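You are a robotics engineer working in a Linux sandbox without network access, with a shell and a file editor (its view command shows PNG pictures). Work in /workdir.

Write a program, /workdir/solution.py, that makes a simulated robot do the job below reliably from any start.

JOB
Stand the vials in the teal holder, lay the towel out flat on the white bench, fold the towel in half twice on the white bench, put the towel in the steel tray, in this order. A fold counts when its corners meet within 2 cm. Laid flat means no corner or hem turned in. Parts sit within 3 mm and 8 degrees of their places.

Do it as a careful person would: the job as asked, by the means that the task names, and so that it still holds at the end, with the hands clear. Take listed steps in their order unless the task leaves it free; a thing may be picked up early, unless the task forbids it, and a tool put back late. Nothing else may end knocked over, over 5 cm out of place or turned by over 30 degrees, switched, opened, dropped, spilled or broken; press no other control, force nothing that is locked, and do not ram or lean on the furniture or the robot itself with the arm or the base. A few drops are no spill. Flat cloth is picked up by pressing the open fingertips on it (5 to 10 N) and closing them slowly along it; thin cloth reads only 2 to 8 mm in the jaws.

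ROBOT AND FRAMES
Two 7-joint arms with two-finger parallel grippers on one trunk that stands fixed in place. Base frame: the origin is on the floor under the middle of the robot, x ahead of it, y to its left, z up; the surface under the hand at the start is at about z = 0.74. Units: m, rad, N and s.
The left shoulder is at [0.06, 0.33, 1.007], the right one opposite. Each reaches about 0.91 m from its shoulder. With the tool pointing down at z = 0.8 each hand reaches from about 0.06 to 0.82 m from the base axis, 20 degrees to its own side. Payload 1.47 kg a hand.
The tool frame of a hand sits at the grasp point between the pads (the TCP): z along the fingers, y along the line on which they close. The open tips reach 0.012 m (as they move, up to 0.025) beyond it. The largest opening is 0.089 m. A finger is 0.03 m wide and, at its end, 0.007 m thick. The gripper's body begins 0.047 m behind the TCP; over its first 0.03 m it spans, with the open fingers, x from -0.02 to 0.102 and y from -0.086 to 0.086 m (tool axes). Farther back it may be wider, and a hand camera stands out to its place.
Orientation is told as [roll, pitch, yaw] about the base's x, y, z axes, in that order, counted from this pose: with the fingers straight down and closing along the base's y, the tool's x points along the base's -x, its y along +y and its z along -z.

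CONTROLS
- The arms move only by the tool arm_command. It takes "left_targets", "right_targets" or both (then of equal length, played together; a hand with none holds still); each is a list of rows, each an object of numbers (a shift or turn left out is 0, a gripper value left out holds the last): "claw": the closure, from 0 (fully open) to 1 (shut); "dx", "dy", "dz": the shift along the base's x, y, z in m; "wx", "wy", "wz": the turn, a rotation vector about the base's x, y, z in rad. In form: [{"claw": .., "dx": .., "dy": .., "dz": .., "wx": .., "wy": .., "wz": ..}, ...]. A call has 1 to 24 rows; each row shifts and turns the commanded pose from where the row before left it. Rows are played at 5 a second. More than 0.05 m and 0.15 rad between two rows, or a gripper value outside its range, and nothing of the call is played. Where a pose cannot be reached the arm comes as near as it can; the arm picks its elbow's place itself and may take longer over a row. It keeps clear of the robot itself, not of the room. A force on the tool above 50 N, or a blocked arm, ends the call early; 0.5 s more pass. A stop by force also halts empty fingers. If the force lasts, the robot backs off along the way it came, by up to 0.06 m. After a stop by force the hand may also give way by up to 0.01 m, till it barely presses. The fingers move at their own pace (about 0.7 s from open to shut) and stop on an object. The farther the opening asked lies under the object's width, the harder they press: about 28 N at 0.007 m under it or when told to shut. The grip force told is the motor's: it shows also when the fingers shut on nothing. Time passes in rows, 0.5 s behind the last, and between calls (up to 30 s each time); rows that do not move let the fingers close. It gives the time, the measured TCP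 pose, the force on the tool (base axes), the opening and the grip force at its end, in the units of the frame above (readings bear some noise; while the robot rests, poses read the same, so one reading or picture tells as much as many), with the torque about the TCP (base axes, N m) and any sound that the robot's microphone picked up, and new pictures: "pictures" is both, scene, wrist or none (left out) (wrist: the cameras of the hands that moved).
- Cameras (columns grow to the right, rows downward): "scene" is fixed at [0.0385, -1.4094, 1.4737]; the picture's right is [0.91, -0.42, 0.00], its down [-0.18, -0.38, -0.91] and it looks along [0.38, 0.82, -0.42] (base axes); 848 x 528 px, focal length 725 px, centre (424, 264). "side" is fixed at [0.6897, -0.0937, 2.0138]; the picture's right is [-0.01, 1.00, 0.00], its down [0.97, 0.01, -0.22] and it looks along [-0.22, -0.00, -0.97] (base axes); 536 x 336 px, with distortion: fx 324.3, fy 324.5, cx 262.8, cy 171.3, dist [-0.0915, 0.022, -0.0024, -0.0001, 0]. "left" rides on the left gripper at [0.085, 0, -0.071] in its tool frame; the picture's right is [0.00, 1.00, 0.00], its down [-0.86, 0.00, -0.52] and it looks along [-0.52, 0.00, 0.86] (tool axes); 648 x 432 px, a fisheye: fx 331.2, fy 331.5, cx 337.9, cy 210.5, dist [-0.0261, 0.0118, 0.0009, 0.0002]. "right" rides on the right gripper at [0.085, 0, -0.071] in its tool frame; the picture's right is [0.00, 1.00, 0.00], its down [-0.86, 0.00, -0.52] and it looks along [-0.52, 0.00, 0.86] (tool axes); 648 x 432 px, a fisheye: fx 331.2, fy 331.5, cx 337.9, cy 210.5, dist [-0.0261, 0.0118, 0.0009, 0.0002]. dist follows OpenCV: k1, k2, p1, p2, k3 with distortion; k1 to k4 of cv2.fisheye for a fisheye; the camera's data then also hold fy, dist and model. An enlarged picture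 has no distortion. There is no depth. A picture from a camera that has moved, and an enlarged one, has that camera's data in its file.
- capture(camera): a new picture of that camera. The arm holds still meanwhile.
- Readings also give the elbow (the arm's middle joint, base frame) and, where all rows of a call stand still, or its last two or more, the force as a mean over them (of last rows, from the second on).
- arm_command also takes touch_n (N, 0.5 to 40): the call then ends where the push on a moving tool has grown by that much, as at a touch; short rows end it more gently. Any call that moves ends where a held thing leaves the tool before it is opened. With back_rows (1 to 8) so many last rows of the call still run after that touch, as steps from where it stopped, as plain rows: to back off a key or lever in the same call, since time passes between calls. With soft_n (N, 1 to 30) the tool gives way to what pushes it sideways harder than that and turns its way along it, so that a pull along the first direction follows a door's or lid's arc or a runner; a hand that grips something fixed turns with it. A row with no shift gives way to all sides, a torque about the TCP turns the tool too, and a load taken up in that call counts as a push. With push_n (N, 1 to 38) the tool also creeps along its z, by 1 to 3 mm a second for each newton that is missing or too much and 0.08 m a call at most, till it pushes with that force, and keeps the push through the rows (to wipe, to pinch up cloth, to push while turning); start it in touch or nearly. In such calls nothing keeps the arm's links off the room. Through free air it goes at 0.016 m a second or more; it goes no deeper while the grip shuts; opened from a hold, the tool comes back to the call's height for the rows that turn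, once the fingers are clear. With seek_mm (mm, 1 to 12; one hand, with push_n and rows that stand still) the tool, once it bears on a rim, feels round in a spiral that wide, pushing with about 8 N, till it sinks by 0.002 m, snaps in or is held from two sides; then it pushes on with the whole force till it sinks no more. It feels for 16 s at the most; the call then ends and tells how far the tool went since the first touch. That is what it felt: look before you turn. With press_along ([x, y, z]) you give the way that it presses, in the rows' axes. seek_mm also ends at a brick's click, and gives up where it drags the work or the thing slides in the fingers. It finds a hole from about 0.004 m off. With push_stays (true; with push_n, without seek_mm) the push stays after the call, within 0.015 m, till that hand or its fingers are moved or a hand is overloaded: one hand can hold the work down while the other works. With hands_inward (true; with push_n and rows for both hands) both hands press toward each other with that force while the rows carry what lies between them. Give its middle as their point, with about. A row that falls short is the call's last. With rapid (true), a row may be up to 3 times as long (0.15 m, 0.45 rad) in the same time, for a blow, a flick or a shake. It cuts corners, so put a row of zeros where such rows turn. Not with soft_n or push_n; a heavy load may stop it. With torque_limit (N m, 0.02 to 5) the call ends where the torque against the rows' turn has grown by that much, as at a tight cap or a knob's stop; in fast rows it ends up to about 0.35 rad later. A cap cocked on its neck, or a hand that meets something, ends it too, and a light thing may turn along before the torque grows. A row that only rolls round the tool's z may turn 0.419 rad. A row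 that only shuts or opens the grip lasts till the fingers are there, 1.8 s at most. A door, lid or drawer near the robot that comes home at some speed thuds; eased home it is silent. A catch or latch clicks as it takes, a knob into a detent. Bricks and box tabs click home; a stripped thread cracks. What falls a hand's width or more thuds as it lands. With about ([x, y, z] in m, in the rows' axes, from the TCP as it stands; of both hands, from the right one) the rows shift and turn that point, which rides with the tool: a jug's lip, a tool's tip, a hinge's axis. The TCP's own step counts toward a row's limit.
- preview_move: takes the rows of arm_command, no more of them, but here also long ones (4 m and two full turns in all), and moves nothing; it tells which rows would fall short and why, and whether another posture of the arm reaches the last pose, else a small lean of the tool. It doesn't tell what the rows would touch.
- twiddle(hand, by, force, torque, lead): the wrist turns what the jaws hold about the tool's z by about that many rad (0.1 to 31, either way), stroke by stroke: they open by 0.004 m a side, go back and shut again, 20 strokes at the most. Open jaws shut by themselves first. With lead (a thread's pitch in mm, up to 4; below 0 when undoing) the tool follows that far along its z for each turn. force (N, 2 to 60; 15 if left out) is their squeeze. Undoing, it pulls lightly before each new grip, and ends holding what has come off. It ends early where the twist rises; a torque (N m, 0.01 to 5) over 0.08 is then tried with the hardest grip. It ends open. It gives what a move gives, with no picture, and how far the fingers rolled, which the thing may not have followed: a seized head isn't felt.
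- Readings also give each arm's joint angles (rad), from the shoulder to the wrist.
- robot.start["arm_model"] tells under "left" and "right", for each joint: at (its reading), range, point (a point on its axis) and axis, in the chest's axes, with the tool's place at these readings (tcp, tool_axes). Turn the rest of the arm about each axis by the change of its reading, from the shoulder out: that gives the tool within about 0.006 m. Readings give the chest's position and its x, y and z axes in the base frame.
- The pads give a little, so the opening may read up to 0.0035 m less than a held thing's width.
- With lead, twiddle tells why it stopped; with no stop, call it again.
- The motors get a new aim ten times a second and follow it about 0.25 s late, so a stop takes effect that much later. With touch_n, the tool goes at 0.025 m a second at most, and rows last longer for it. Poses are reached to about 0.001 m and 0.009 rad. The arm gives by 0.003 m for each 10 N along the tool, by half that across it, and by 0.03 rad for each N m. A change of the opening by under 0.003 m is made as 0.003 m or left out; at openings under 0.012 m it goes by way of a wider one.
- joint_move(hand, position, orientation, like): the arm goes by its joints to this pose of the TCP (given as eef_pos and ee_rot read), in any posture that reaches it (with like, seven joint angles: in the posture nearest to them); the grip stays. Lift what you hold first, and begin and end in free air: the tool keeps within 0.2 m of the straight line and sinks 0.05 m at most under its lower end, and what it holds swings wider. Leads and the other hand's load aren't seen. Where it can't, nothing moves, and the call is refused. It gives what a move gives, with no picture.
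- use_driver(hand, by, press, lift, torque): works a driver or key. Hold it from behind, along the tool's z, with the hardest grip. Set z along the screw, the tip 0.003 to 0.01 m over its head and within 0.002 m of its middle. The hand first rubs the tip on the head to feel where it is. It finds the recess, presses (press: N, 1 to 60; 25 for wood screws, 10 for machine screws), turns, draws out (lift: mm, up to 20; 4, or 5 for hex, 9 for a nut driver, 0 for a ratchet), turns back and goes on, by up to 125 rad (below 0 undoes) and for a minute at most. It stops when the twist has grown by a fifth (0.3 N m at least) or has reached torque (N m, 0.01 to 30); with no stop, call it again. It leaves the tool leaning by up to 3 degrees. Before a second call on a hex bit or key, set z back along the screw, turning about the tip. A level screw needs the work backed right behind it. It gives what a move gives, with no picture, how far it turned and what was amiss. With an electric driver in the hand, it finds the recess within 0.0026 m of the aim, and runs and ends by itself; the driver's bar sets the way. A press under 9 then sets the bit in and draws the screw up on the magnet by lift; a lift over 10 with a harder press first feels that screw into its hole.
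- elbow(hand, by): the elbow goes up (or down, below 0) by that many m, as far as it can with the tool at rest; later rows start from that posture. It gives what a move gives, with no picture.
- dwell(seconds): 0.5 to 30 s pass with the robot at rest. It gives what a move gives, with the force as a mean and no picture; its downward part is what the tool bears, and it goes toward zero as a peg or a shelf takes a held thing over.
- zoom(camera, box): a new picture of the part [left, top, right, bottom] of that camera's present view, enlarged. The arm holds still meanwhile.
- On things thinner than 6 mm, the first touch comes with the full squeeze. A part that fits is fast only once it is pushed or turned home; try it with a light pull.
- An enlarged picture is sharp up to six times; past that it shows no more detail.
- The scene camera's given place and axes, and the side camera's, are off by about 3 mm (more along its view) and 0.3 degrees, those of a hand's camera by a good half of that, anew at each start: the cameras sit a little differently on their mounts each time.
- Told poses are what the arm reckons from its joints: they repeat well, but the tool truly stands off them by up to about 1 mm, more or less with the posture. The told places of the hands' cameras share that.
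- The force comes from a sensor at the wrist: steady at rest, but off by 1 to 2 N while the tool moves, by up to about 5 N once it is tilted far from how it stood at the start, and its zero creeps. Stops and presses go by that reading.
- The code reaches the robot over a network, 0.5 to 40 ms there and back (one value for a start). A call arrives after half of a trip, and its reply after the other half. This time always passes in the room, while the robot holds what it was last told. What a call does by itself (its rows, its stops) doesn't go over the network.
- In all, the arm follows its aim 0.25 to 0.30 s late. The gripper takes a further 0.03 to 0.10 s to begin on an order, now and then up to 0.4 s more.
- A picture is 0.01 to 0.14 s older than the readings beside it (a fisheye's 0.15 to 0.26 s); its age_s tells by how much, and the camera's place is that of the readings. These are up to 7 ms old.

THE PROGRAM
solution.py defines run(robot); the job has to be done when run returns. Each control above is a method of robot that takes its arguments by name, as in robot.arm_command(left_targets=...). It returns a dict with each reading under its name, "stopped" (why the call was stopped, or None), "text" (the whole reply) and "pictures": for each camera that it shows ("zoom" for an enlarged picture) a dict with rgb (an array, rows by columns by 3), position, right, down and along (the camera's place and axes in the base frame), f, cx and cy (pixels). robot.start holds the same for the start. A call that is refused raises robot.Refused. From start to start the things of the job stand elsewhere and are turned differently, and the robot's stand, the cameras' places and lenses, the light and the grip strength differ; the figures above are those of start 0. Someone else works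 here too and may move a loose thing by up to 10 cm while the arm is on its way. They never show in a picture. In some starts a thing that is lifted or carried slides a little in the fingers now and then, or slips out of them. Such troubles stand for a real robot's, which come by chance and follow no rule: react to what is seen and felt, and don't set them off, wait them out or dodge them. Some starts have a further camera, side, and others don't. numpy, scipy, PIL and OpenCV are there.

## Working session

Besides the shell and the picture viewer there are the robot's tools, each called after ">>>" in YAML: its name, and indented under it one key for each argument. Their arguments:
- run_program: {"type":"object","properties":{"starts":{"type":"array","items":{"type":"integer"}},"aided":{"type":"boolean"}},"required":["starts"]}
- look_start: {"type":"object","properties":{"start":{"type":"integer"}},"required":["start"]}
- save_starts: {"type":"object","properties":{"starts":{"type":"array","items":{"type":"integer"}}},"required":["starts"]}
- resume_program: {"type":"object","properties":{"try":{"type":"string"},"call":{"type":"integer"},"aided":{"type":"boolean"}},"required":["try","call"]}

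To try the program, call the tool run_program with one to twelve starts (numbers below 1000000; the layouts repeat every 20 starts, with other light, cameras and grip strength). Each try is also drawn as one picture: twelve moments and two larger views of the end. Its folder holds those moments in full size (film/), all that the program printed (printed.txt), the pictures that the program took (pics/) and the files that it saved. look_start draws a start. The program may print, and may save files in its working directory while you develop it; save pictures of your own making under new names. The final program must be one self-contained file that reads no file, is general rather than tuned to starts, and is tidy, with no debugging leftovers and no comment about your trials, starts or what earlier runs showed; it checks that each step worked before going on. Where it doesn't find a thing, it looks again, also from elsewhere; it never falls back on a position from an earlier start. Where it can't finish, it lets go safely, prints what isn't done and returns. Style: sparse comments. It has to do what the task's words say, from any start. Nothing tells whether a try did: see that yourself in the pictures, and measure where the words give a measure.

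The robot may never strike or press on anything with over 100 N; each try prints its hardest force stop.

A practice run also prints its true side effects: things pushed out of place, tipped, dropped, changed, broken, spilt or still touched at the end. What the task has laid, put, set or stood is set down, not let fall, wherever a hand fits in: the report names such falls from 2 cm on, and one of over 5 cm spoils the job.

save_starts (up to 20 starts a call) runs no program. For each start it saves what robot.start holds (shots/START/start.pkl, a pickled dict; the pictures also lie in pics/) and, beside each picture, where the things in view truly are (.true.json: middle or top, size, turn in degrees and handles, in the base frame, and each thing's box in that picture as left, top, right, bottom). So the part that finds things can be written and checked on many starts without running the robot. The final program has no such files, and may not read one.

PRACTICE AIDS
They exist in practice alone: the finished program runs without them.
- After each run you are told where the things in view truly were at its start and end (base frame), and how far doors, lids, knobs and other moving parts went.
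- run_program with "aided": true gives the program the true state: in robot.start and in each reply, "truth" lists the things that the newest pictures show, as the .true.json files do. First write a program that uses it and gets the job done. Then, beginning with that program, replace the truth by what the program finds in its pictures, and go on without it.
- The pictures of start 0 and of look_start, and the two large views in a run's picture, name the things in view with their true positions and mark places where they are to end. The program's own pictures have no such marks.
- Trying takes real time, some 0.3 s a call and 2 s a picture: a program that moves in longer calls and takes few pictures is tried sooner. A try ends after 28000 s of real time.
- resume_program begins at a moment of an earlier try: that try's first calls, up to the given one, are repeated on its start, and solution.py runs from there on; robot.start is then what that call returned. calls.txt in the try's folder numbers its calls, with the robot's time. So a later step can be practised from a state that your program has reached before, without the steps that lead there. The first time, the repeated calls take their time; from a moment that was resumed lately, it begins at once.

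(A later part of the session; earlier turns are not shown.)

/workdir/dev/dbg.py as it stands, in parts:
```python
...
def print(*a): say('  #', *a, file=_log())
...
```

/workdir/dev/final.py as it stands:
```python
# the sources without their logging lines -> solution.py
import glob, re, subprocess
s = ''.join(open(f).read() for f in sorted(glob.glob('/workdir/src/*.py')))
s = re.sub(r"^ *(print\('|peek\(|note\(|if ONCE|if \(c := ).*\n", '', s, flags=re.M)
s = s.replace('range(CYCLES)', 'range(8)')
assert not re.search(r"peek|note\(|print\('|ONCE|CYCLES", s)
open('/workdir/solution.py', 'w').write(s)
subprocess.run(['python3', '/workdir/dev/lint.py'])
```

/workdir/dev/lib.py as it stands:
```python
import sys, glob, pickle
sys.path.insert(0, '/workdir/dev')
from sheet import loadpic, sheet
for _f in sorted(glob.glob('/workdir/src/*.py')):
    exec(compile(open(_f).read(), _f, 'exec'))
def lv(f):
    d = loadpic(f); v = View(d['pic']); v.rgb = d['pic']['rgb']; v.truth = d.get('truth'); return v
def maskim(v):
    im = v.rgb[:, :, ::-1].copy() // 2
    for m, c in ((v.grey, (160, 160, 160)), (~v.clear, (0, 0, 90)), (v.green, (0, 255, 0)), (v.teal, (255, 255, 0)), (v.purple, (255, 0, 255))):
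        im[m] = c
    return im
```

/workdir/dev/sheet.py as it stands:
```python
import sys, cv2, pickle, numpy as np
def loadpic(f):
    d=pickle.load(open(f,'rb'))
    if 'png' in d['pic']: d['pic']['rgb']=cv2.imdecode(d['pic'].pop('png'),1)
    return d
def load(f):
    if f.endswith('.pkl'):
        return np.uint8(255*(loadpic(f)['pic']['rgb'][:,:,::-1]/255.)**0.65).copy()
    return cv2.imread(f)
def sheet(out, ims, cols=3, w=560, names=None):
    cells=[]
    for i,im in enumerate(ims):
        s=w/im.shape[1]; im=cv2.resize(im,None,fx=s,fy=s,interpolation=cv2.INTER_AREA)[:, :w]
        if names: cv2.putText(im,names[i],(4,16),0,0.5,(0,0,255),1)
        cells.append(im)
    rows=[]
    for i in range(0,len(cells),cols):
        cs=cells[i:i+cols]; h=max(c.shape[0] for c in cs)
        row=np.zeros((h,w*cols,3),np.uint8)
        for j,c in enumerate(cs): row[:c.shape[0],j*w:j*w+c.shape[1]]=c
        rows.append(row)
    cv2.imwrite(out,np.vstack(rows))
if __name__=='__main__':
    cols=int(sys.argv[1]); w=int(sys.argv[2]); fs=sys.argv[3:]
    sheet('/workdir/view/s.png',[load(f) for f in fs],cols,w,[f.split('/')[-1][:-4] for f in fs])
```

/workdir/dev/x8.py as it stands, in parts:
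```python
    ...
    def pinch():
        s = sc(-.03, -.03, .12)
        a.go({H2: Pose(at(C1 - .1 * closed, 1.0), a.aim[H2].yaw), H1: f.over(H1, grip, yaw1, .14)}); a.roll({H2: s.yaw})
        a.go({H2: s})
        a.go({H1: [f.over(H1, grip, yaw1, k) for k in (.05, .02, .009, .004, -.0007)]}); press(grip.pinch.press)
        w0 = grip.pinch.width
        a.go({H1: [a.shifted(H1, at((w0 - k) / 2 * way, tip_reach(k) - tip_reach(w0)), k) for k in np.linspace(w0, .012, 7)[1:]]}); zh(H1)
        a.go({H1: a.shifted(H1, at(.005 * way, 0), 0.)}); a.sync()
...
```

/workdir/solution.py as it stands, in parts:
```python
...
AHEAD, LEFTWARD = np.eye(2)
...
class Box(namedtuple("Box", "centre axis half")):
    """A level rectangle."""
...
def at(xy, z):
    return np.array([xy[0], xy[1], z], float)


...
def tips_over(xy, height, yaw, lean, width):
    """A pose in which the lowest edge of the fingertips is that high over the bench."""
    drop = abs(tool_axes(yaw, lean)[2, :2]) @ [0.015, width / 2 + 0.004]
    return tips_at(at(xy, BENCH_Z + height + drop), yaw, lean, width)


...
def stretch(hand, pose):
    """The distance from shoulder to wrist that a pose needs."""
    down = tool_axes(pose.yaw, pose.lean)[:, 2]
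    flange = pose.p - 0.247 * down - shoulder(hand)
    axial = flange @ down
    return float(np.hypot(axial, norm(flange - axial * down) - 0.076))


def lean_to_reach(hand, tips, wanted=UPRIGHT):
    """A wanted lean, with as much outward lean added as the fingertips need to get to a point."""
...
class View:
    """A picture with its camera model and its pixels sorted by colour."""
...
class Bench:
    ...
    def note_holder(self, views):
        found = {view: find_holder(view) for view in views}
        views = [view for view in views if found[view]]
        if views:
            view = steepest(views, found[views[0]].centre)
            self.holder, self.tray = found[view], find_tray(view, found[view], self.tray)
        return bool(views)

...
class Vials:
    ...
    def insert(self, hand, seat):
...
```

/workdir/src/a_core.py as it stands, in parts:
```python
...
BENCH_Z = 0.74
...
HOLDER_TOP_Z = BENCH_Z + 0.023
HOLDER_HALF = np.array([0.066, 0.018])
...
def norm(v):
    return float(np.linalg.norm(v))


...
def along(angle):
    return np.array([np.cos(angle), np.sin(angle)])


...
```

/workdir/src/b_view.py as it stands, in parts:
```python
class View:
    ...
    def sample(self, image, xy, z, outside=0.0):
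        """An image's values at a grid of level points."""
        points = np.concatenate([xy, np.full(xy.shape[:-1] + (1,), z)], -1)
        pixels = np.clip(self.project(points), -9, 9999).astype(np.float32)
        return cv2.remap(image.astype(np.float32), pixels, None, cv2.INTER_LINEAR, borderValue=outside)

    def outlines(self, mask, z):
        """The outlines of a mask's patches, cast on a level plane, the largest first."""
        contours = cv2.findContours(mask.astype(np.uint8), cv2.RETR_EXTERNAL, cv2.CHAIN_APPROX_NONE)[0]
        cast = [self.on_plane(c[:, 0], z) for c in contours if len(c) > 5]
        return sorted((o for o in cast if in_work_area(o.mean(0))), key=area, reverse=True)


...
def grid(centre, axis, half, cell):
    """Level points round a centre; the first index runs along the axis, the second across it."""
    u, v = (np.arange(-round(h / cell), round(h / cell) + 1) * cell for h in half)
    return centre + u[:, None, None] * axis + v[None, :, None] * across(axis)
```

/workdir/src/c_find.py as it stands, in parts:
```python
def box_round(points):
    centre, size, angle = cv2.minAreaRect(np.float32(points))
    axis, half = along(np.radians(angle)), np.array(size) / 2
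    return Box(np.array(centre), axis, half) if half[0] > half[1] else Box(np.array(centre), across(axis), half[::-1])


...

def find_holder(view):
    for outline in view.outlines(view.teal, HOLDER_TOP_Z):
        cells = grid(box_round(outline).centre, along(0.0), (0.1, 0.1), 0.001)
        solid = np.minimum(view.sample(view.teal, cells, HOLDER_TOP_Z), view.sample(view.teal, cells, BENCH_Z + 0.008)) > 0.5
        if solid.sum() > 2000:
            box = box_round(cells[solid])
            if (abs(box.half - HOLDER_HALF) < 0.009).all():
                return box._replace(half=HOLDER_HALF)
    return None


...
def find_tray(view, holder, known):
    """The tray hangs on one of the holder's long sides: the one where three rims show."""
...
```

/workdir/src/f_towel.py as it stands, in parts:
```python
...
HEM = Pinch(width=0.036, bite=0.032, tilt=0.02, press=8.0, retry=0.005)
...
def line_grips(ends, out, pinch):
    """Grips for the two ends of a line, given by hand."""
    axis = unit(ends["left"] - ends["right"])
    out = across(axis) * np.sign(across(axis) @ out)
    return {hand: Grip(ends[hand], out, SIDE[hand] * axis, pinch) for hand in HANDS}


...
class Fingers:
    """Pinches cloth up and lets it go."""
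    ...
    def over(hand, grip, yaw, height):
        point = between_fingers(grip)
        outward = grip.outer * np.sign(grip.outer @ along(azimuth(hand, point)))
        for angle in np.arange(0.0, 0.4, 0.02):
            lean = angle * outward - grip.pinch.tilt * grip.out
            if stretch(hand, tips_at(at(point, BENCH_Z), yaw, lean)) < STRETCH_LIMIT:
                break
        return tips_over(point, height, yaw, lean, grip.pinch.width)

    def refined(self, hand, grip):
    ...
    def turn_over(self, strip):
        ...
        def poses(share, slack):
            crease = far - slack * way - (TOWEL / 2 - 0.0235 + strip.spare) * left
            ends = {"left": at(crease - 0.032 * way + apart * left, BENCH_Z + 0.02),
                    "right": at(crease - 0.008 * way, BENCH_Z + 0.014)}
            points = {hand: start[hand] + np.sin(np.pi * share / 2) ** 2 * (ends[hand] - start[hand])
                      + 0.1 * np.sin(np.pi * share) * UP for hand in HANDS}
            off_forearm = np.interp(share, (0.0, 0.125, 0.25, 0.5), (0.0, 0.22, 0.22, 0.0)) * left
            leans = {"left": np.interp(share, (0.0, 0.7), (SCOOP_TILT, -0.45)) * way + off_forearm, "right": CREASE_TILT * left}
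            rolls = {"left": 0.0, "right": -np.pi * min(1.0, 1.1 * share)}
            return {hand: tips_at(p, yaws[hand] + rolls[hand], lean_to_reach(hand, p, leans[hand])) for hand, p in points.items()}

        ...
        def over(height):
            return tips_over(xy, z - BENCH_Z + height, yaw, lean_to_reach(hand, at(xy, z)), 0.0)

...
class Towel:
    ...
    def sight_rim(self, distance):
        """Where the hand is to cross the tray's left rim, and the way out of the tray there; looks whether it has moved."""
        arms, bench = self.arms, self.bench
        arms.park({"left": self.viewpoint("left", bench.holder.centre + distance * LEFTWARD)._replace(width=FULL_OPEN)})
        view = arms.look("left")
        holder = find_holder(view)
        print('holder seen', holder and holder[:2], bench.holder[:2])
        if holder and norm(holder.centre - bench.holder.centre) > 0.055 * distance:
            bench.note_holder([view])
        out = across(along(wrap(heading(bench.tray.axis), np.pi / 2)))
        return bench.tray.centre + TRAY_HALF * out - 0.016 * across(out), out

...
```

View /workdir/view/s.png

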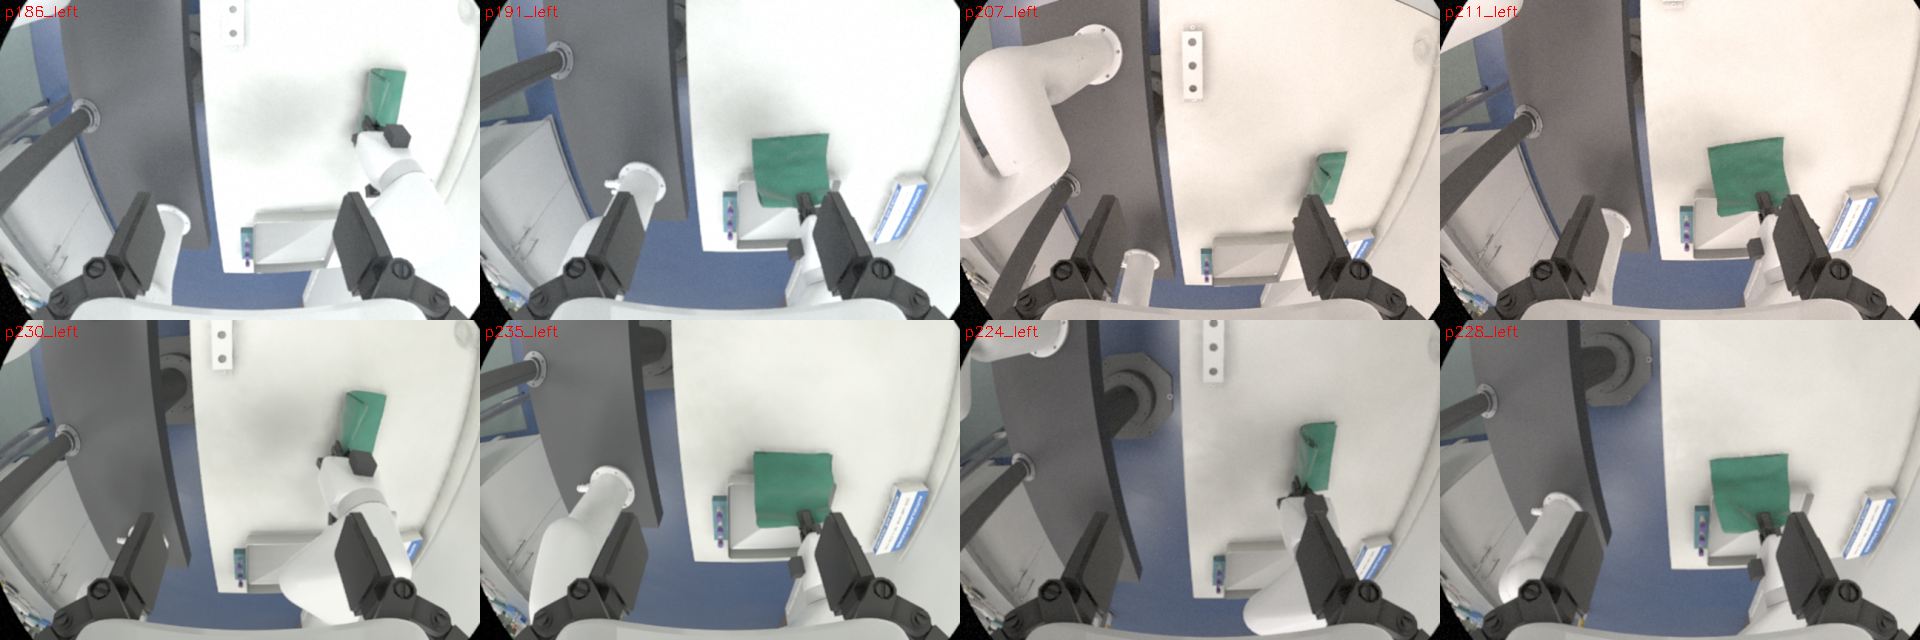

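```bash
cd /workdir && for r in 113_start779 111_start739 113_start760; do echo "=== $r"; awk '/== fold_again/{f=1} f{print} /# far/{if(f&&++k==2)exit}' runs/$r/log.txt | grep -E " L n|joint_move" | sed -E 's/ R n.*j7 [0-9.-]+//; s/F\[[^]]*\] //' | cut -c1-260 | head -14; done; grep -l "joint 6 at its end" runs/1[01]*/log.txt | tr '\n' ' '; cat dev/flips.py | head -30; ls dev | tr '\n' ' '; sed -n '178,192p' runs/112_start756/calls.txt
```

```text
=== 113_start779
153 arm_command 8s t=266.4 L n4 [0.3915,0.1797,1.0019] r[-0.01,0.0,-1.58] w0.0177 g0 j7 1.96 
154 arm_command 12s t=268.8 L n9 [0.3912,0.1795,1.0016] r[-0.01,0.0,1.58] w0.0177 g0 j7 -1.01 
155 arm_command 11s t=270.7 L n6 [0.2928,0.1281,0.9016] r[-0.81,-0.0,1.59] w0.0796 g0 j7 0.06 
157 arm_command 12s t=274.8 L n8 [0.3154,-0.0004,0.788] r[-0.81,-0.0,1.58] w0.0796 g0 j7 0.75 
158 arm_command 18s t=278.2 L n14 [0.3544,0.0357,0.7865] r[-0.8,0.0,1.59] w0.0796 g0 j7 0.79 
159 arm_command 17s t=280.6 L n9 [0.3491,0.0781,0.7867] r[-0.8,0.0,1.59] w0.0796 g0 j7 0.83 
160 arm_command 16s t=283.3 L n11 [0.3436,0.1315,0.7868] r[-0.8,0.0,1.59] w0.0796 g0 j7 0.75 {'touch_n': 8.0}
161 arm_command 16s t=285.7 L n9 [0.3094,0.1302,0.7642] r[-0.8,0.0,1.59] w0.0024 g27 j7 1.03 
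162 arm_command 29s t=289.1 L n14 [0.4752,0.1387,0.8781] r[0.1,0.01,1.59] w0.0024 g28 j7 1.26 
164 arm_command 10s t=290.5 L n11 [0.5248,0.1389,0.8735] r[0.27,0.0,1.59] w0.0024 g28 j7 1.71  !! left hand out of reach,approached as far as the arm can: row 4 (row 4: joint 6 at its end (1 is at the shoulder); short by 0.012 m and 0.052 rad)
165 arm_command 6s t=291.4 L n8 [0.5268,0.1383,0.8732] r[0.27,0.0,1.59] w0.0024 g28 j7 1.80  !! left hand out of reach,approached as far as the arm can: row 1 (row 1: joint 6 at its end (1 is at the shoulder); short by 0.014 m and 0.035 rad)
166 arm_command 6s t=292.1 L n6 [0.528,0.1383,0.8721] r[0.28,0.01,1.59] w0.0024 g28 j7 1.81  !! left hand out of reach,approached as far as the arm can: row 1 (row 1: joint 6 at its end (1 is at the shoulder); short by 0.019 m and 0.035 rad)
167 arm_command 16s t=293.9 L n1 [0.5284,0.1384,0.8725] r[0.27,0.01,1.59] w0.0394 g0 j7 1.81 
168 arm_command 15s t=296.5 L n14 [0.4167,0.4945,1.0687] r[0.08,0.13,1.19] w0.0156 g0 j7 0.46  !! left hand out of reach,approached as far as the arm can: row 10 (row 10: joint 1,6 at its end (1 is at the shoulder); short by 0.02 m and 0.017 rad)
=== 111_start739
227 arm_command 5s t=429.6 L n4 [0.3906,0.1774,1.001] r[-0.01,0.0,-1.57] w0.0148 g0 j7 2.10 
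228 arm_command 8s t=432.0 L n9 [0.3909,0.177,1.0015] r[-0.01,0.0,1.61] w0.0148 g0 j7 -0.75 
229 arm_command 6s t=433.8 L n6 [0.2924,0.1242,0.9008] r[-0.81,0.0,1.61] w0.0801 g0 j7 0.39 
231 arm_command 8s t=437.9 L n8 [0.3167,0.0011,0.7869] r[-0.81,-0.0,1.61] w0.0801 g0 j7 0.98 
232 arm_command 15s t=441.2 L n14 [0.3564,0.0356,0.7869] r[-0.8,0.01,1.61] w0.0801 g0 j7 0.99 
233 arm_command 15s t=443.6 L n9 [0.3495,0.0758,0.7869] r[-0.8,0.0,1.61] w0.0801 g0 j7 1.04 
234 arm_command 12s t=446.4 L n11 [0.3428,0.1249,0.787] r[-0.8,0.01,1.61] w0.0801 g0 j7 1.10 {'touch_n': 8.0}
235 arm_command 12s t=448.7 L n9 [0.309,0.1234,0.7649] r[-0.79,0.0,1.6] w0.0027 g26 j7 1.22 
236 arm_command 23s t=452.1 L n14 [0.4747,0.1312,0.8788] r[0.09,0.0,1.61] w0.0027 g26 j7 -1.18 
238 arm_command 18s t=454.9 L n11 [0.6128,0.143,0.8266] r[0.45,0.0,1.61] w0.0027 g26 j7 -1.39 
=== 113_start760
131 arm_command 9s t=222.9 L n4 [0.3968,0.1319,1.0035] r[-0.0,0.0,-1.57] w0.0147 g0 j7 2.12 
132 arm_command 19s t=225.2 L n9 [0.3973,0.1319,1.0034] r[-0.01,-0.0,1.57] w0.0147 g0 j7 -0.93 
133 arm_command 13s t=227.0 L n6 [0.2969,0.0824,0.9031] r[-0.81,0.0,1.57] w0.0801 g0 j7 0.32 
135 arm_command 13s t=231.1 L n8 [0.3171,-0.0429,0.7888] r[-0.81,0.0,1.57] w0.0801 g0 j7 0.93 
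136 arm_command 20s t=234.4 L n14 [0.3581,-0.0098,0.7875] r[-0.81,0.0,1.57] w0.0801 g0 j7 0.93 
137 arm_command 18s t=236.9 L n9 [0.3534,0.0307,0.7872] r[-0.8,-0.0,1.57] w0.0801 g0 j7 0.97 
138 arm_command 22s t=239.6 L n11 [0.3471,0.0816,0.7873] r[-0.8,-0.0,1.57] w0.0801 g0 j7 1.04 {'touch_n': 8.0}
139 arm_command 15s t=242.0 L n9 [0.3127,0.0814,0.7649] r[-0.8,0.0,1.57] w0.0024 g28 j7 1.15 
140 arm_command 28s t=245.4 L n14 [0.4766,0.0858,0.8795] r[0.09,0.01,1.57] w0.0029 g28 j7 -1.03 
142 arm_command 24s t=248.2 L n11 [0.6134,0.09,0.8272] r[0.41,0.01,1.57] w0.0029 g28 j7 -1.15 
runs/113_start779/log.txt # flips.py dirs : fold 2 and stow in one line each (corner offsets: bottom pair, carried pair)
import sys, re, numpy as np
for d in sys.argv[1:]:
    try: L = [l.strip() for l in open(d + '/log.txt')]
    except OSError: continue
    out = [d.split('/')[-1].replace('_start', ':')]; stage = ''; last = None; order = np.arange(4); peek = ''
    for l in L:
        if '!!' in l and stage in ('fold_once', 'fold_again', 'stow') and 'as was asked' not in l[:0]: out.append('!%s %s' % (l.split()[0], l.split('!! ')[1][:28]))
        l = l[2:].strip()
        if l.startswith('VARIANT'): out.append('V' + l[8:])
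        elif l.startswith('=='): stage = l[3:]; out.append('|')
        elif l.startswith('NOTE'): out.append(l[5])
        elif l.startswith(('DONE', 'FAILED')): out.append(l[:14])
        elif l.startswith('widths') and stage in ('fold_again', 'stow'): out.append('w' + ','.join('%.1f' % (1000 * x) for x in eval(l[7:])))
        elif l.startswith(('cloth', 'strip [')): last = l
        elif l.startswith('peek'): peek = l.split()[1]
        elif l.startswith('TRUE'):
            c = np.array(eval(re.search(r'\[\[.*?\]\]', l)[0])) * 1000; dd = eval(l.split(' d ')[1])
            if peek == 'scooped': out.append('z%d,%d' % tuple(c[order][2:, 2] - 740))
            peek = ''
            if not last: continue
            m = re.search(r'ragged (\S+) sides \[(.*?)\] missing \[(.*?)\]', last); last = None
            if stage == 'fold_once': order = np.argsort(-c[:, 0]); out.append('D%d,%d' % tuple(dd[:2]))
            elif stage != 'spread' and m:
                s = np.array(m[2].split(), float) * 1000; c = c[order]
                out.append('s%d-%d r%d m%d D%d %s' % (s.min(), s.max(), 1000 * float(m[1]), 1000 * max(map(float, m[3].split())), dd[5], str((c - np.r_[c[:2, :2].mean(0), c[:, 2].min()]).round().astype(int).T.tolist()).replace(' ', '')))
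    print(*out)
NOTES.md base0.py bites.py build.sh bulge.py chk.py clut.py curl.py dbg.py ears.py ed.py ends.py exp.py f_towel_v1.txt f_towel_v2.txt final.py flat.py flips.py hangs.py hemstep.py ik.py lib.py lint.py log.sh main.py main_all.py main_fault.py main_moved.py main_towel.py mis.py mock.py packs.py peeks.py pinch2.py r25.sh rel.py ridge.py sheet.py show.sh side.py snap.py story.py stows.py sum.py tri.py ustory.py x1.py x10.py x11.py x12.py x13.py x2.py x20.py x21.py x22.py x23.py x24.py x25.py x26.py x27.py x28.py x3.py x4.py x5.py x6.py x7.py x8.py x9.py xp.sh xv.sh zooms.sh 178 327.7 s arm_command
179 330.5 s arm_command
180 331.4 s arm_command
181 335.2 s arm_command
182 337.6 s arm_command
183 338.6 s arm_command
184 338.6 s capture
185 338.7 s capture
186 342.2 s arm_command
187 345.2 s arm_command
188 346.9 s arm_command
189 349.6 s joint_move
190 352.2 s arm_command
191 354.6 s arm_command
192 354.6 s capture
```

```bash
cd /workdir && cat > dev/x29.py <<'E'
__name__ = 'x'; exec(open('/workdir/dev/story.py').read())
for d in sorted(glob.glob('/workdir/runs/113_*') + glob.glob('/workdir/runs/111_*')):
    L = open(d + '/log.txt').read().split('\n')
    for i, l in enumerate(L):
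        if 'holder seen' in l:
            n = int(L[i - 1].split()[0]); view = lv('%s/p%03d_left.pkl' % (d, n))
            vs = [t for t in view.truth if t['name'] == 'tray top' or t['name'] == 'tray']
            key = [k for k in vs[0] if k in ('top', 'middle')][0] if vs else None
            true = np.array(vs[0][key][:2]) - [0.143, 0] if vs else np.zeros(2)
            for outline in view.outlines(view.teal, HOLDER_TOP_Z)[:1]:
                cells = grid(box_round(outline).centre, along(0.0), (0.1, 0.1), 0.001)
                solid = np.minimum(view.sample(view.teal, cells, HOLDER_TOP_Z), view.sample(view.teal, cells, BENCH_Z + 0.008)) > 0.5
                box = box_round(cells[solid]); away = box.axis * np.sign(box.axis @ (box.centre - view.origin[:2]))
                c = box.centre + (HOLDER_HALF - box.half)[0] * away
                print(d[-3:], n, solid.sum(), (box.half * 1e3).round(), 'plain', ((box.centre - true) * 1e3).round(), 'end', ((c - true) * 1e3).round(), box.axis.round(3), round(norm(true - view.origin[:2]), 2))
E
python3 dev/x29.py
```

```text
720 240 2006 [62. 17.] plain [-3. 16.] end [-3. 12.] [0. 1.] 0.63
720 245 2241 [64. 17.] plain [-0.  4.] end [-0.  2.] [0. 1.] 0.44
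721 265 2164 [64. 17.] plain [-5.  6.] end [-5.  4.] [-0.013  1.   ] 0.64
721 269 2359 [65. 17.] plain [-3.  3.] end [-3.  2.] [0. 1.] 0.44
722 266 2581 [65. 17.] plain [-1. 11.] end [-1. 10.] [-0.  1.] 0.64
722 270 2500 [65. 17.] plain [-0.  4.] end [-0.  4.] [0. 1.] 0.45
723 242 1928 [62. 17.] plain [-0.  9.] end [-0.  6.] [-0.  1.] 0.63
723 246 2276 [65. 17.] plain [1. 3.] end [1. 2.] [0. 1.] 0.44
725 257 2333 [66. 17.] plain [-2.  8.] end [-2.  8.] [-0.012  1.   ] 0.63
725 262 2348 [65. 17.] plain [-1.  2.] end [-1.  2.] [0. 1.] 0.45
726 352 1464 [61. 15.] plain [-3.  9.] end [-3.  4.] [0. 1.] 0.63
726 357 1244 [57. 14.] plain [-0. -2.] end [ -0. -12.] [0. 1.] 0.44
727 395 2180 [64. 17.] plain [-3.  2.] end [-3. -0.] [-0.014  1.   ] 0.63
727 399 2372 [66. 17.] plain [-1. -1.] end [-1. -1.] [-0.  1.] 0.44
731 235 2152 [66. 17.] plain [-2.  4.] end [-2.  4.] [0.016 1.   ] 0.64
731 239 2272 [65. 17.] plain [-2.  4.] end [-2.  3.] [0. 1.] 0.45
735 377 2044 [65. 17.] plain [-1. -1.] end [-1. -2.] [0. 1.] 0.63
735 381 2285 [65. 18.] plain [-1. -1.] end [-1. -2.] [-0.013  1.   ] 0.44
739 276 2199 [64. 17.] plain [-3.  7.] end [-3.  5.] [0. 1.] 0.63
739 279 2299 [66. 17.] plain [-2.  4.] end [-2.  3.] [-0.01  1.  ] 0.44
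760 186 2079 [64. 17.] plain [-4.  7.] end [-4.  5.] [0.025 1.   ] 0.59
760 191 2210 [64. 17.] plain [-2.  4.] end [-2.  2.] [0. 1.] 0.45
762 207 1985 [62. 16.] plain [ 0. 11.] end [0. 7.] [0. 1.] 0.69
762 211 1990 [64. 16.] plain [-1.  2.] end [-1. -0.] [0. 1.] 0.5
763 236 2124 [66. 17.] plain [-2.  7.] end [-2.  7.] [-0.013  1.   ] 0.73
763 240 2183 [67. 17.] plain [-1.  1.] end [-1.  2.] [0. 1.] 0.45
766 230 1827 [64. 16.] plain [-1.  9.] end [-1.  6.] [0. 1.] 0.6
766 235 2127 [64. 17.] plain [1. 7.] end [1. 4.] [0. 1.] 0.41
771 224 1913 [63. 17.] plain [-2.  8.] end [-2.  5.] [-0.015  1.   ] 0.62
771 228 2058 [66. 17.] plain [0. 4.] end [0. 4.] [0. 1.] 0.43
```

```bash
cd /workdir && python3 - <<'E'
def rep(p,a,b):
    s=open(p).read(); assert s.count(a)==1,a; open(p,'w').write(s.replace(a,b))
rep('src/c_find.py',"solid.sum() > 2000","solid.sum() > 1100")
rep('src/f_towel.py',"""                break
        return tips_over(point, height, yaw, lean, grip.pinch.width)""","""                break
        if height > 0.03:
            lean = lean_to_reach(hand, at(point, BENCH_Z + height), lean)
        return tips_over(point, height, yaw, lean, grip.pinch.width)""")
rep('src/f_towel.py',"(0.0, 0.22, 0.22, 0.0)","(0.0, 0.27, 0.27, 0.0)")
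E
python3 dev/final.py && python3 -m py_compile solution.py && diff old/solution112.py solution.py; python3 - <<'E'
import sys, glob, pickle; sys.path.insert(0,'/workdir')
from solution import *
g=line_grips({'left':np.array([0.6606,0.1872]),'right':np.array([0.7549,-0.1332])},AHEAD,HEM)['right']
for h in (0.14,0.085,0.05,0.02,0.0):
    p=Fingers.over('right',g,1.83,h); print(h,p.lean.round(2),round(stretch('right',p),3))
# the holder finder on every saved hand picture of the last unaided batch
import json
bad=n=0
true={744:(.384,-.416),748:(.284,-.417),749:(.283,-.415),750:(.284,-.316),753:(.281,-.416),754:(.282,-.315),755:(.434,-.366),756:(.283,-.416),757:(.284,-.315),758:(.284,-.315),759:(.333,-.265),746:(.332,-.416)}
for s,t in true.items():
    for f in sorted(glob.glob(f'/workdir/runs/112_start{s}/pics/*_[lr]*.png')):
        p=json.load(open(f[:-4]+'.json'))
        if p['position'][2]<1.1 or '/000_' in f: continue
        p['rgb']=cv2.imread(f)[:,:,::-1]; b=find_holder(View(p))
        if b:
            n+=1; e=norm(b.centre-t)
            if e>0.011 or abs(b.axis[0])>0.05: print(s,f[-14:],round(e*1e3),b.axis.round(3))
print(n)
E
rm -rf old/src114; cp -r src old/src114; cp solution.py old/solution114.py
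```

```text
441c441
<         if solid.sum() > 2000:
---
>         if solid.sum() > 1100:
1012a1013,1014
>         if height > 0.03:
>             lean = lean_to_reach(hand, at(point, BENCH_Z + height), lean)
1187c1189
<             off_forearm = np.interp(share, (0.0, 0.125, 0.25, 0.5), (0.0, 0.22, 0.22, 0.0)) * left
---
>             off_forearm = np.interp(share, (0.0, 0.125, 0.25, 0.5), (0.0, 0.27, 0.27, 0.0)) * left
0.14 [-0.03  0.39] 0.63
0.085 [-0.07  0.38] 0.632
0.05 [-0.07  0.38] 0.629
0.02 [-0.13  0.36] 0.644
0.0 [-0.13  0.36] 0.644
748 s/214_left.png 15 [0. 1.]
755 s/268_left.png 10 [-0.159  0.987]
759 s/194_left.png 12 [-0.017  1.   ]
95
```

```bash
cd /workdir && cat > dev/x30.py <<'E'
import sys, glob, json; sys.path.insert(0,'/workdir')
from solution import *
for d in sorted(glob.glob('/workdir/runs/112_*') + glob.glob('/workdir/runs/108_*')):
    fs = sorted(glob.glob(d + '/pics/*_[lr]*.png'))[-2:]; out = []
    for f in fs:
        p=json.load(open(f[:-4]+'.json')); p['rgb']=cv2.imread(f)[:,:,::-1]; view=View(p)
        for outline in view.outlines(view.teal, HOLDER_TOP_Z)[:1]:
            cells = grid(box_round(outline).centre, along(0.0), (0.1, 0.1), 0.001)
            solid = np.minimum(view.sample(view.teal, cells, HOLDER_TOP_Z), view.sample(view.teal, cells, BENCH_Z + 0.008)) > 0.5
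            box = box_round(cells[solid]); b = find_holder(view)
            out.append('%s n%d %s ax%.3f d%.2f %s' % (f[-9:-4], solid.sum(), (box.half*1e3).round(), box.axis[0], norm(view.origin[:2]-box.centre), b and round(b.axis[0], 3)))
    print(d[-3:], *out, sep=' | ')
E
python3 dev/x30.py
```

```text
700 | _left n1198 [47. 15.] ax0.000 d0.38 None | right n1584 [63. 12.] ax0.000 d0.18 0.0
701 | _left n1266 [63. 13.] ax0.000 d0.31 0.0 | right n1290 [61. 12.] ax-0.000 d0.26 -0.0
702 | _left n1224 [64. 13.] ax0.000 d0.31 0.0 | right n1435 [63. 12.] ax0.000 d0.27 0.0
703 | _left n1100 [63. 13.] ax-0.020 d0.31 None | right n1210 [61. 13.] ax0.000 d0.26 0.0
704 | _left n250 [19.  4.] ax0.083 d0.39 None | right n1702 [63. 12.] ax0.000 d0.19 0.0
705 | _left n935 [42. 13.] ax-0.000 d0.38 None | right n1863 [64. 13.] ax0.000 d0.19 0.0
706 | _left n990 [37. 14.] ax-0.050 d0.39 None | right n1733 [63. 13.] ax-0.000 d0.19 -0.0
707 | _left n1562 [65. 14.] ax-0.019 d0.31 -0.019 | right n1480 [62. 13.] ax0.000 d0.26 0.0
711 | _left n1468 [64. 15.] ax-0.036 d0.40 -0.036 | right n1678 [63. 13.] ax-0.009 d0.23 -0.009
712 | _left n934 [43. 13.] ax0.000 d0.38 None | right n1593 [62. 13.] ax0.000 d0.19 0.0
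715 | _left n1376 [64.  9.] ax-0.080 d0.39 -0.08 | right n1743 [64. 13.] ax0.000 d0.22 0.0
719 | _left n1393 [62. 13.] ax-0.000 d0.29 -0.0 | right n1272 [63. 12.] ax0.000 d0.28 0.0
744 | _left n27 [7. 1.] ax0.083 d0.38 None | right n1495 [55. 13.] ax-0.011 d0.19 None
746 | _left n835 [32. 13.] ax0.000 d0.39 None | right n1757 [62. 12.] ax-0.000 d0.19 -0.0
748 | _left n954 [43. 13.] ax0.000 d0.38 None | right n1734 [62. 13.] ax0.000 d0.19 0.0
749 | _left n1252 [54. 14.] ax0.000 d0.39 None | right n1709 [62. 12.] ax0.000 d0.19 0.0
750 | _left n1158 [63. 13.] ax0.000 d0.31 0.0 | right n1462 [63. 13.] ax-0.009 d0.26 -0.009
753 | _left n1111 [53. 13.] ax0.000 d0.39 None | right n1760 [63. 13.] ax-0.013 d0.18 -0.013
754 | _left n1327 [64. 13.] ax0.000 d0.31 0.0 | right n1383 [63. 12.] ax0.000 d0.27 0.0
755 | _left n1357 [67. 14.] ax-0.159 d0.40 -0.159 | right n1509 [63. 12.] ax-0.000 d0.23 -0.0
756 | _left n1078 [51. 13.] ax-0.013 d0.40 None | right n1662 [62. 13.] ax-0.011 d0.19 -0.011
757 | _left n1605 [66. 15.] ax0.000 d0.31 0.0 | right n1177 [62. 12.] ax0.000 d0.27 0.0
758 | _left n1374 [65. 13.] ax-0.009 d0.31 -0.009 | right n1373 [61. 13.] ax-0.000 d0.26 -0.0
759 | _left n1454 [63. 13.] ax0.000 d0.29 0.0 | right n1549 [64. 13.] ax0.000 d0.28 0.0
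```

```bash
cd /workdir && python3 - <<'E'
def rep(p,a,b):
    s=open(p).read(); assert s.count(a)==1,a; open(p,'w').write(s.replace(a,b))
rep('src/c_find.py',"solid.sum() > 1100","solid.sum() > least_mm2")
rep('src/c_find.py',"def find_holder(view):","def find_holder(view, least_mm2=2000):")
rep('src/f_towel.py',"holder = find_holder(view)","holder = find_holder(view, least_mm2=1100)")
rep('src/f_towel.py',"            bench.note_holder([view])\n","            bench.holder, bench.tray = holder, find_tray(view, holder, bench.tray)\n")
E
python3 dev/final.py && python3 -m py_compile solution.py && diff old/solution112.py solution.py; python3 - <<'E'
import sys; sys.path[:0]=['/workdir','/workdir/dev']
from solution import *
from sheet import loadpic
for f in ('762/p207','762/p211','766/p230','771/p224'):
    v=View(loadpic('/workdir/runs/113_start%s_left.pkl'%f)['pic']); h=find_holder(v,least_mm2=1100)
    print(f, find_tray(v,h,Box(np.zeros(2),AHEAD,None)).centre.round(3))
E
rm -rf old/src114; cp -r src old/src114; cp solution.py old/solution114.py
```

```text
437c437
< def find_holder(view):
---
> def find_holder(view, least_mm2=2000):
441c441
<         if solid.sum() > 2000:
---
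>         if solid.sum() > least_mm2:
1012a1013,1014
>         if height > 0.03:
>             lean = lean_to_reach(hand, at(point, BENCH_Z + height), lean)
1187c1189
<             off_forearm = np.interp(share, (0.0, 0.125, 0.25, 0.5), (0.0, 0.22, 0.22, 0.0)) * left
---
>             off_forearm = np.interp(share, (0.0, 0.125, 0.25, 0.5), (0.0, 0.27, 0.27, 0.0)) * left
1507c1509
<         holder = find_holder(view)
---
>         holder = find_holder(view, least_mm2=1100)
1509c1511
<             bench.note_holder([view])
---
>             bench.holder, bench.tray = holder, find_tray(view, holder, bench.tray)
762/p207 [ 0.427 -0.304]
762/p211 [ 0.426 -0.313]
766/p230 [ 0.476 -0.406]
771/p224 [ 0.575 -0.355]
```

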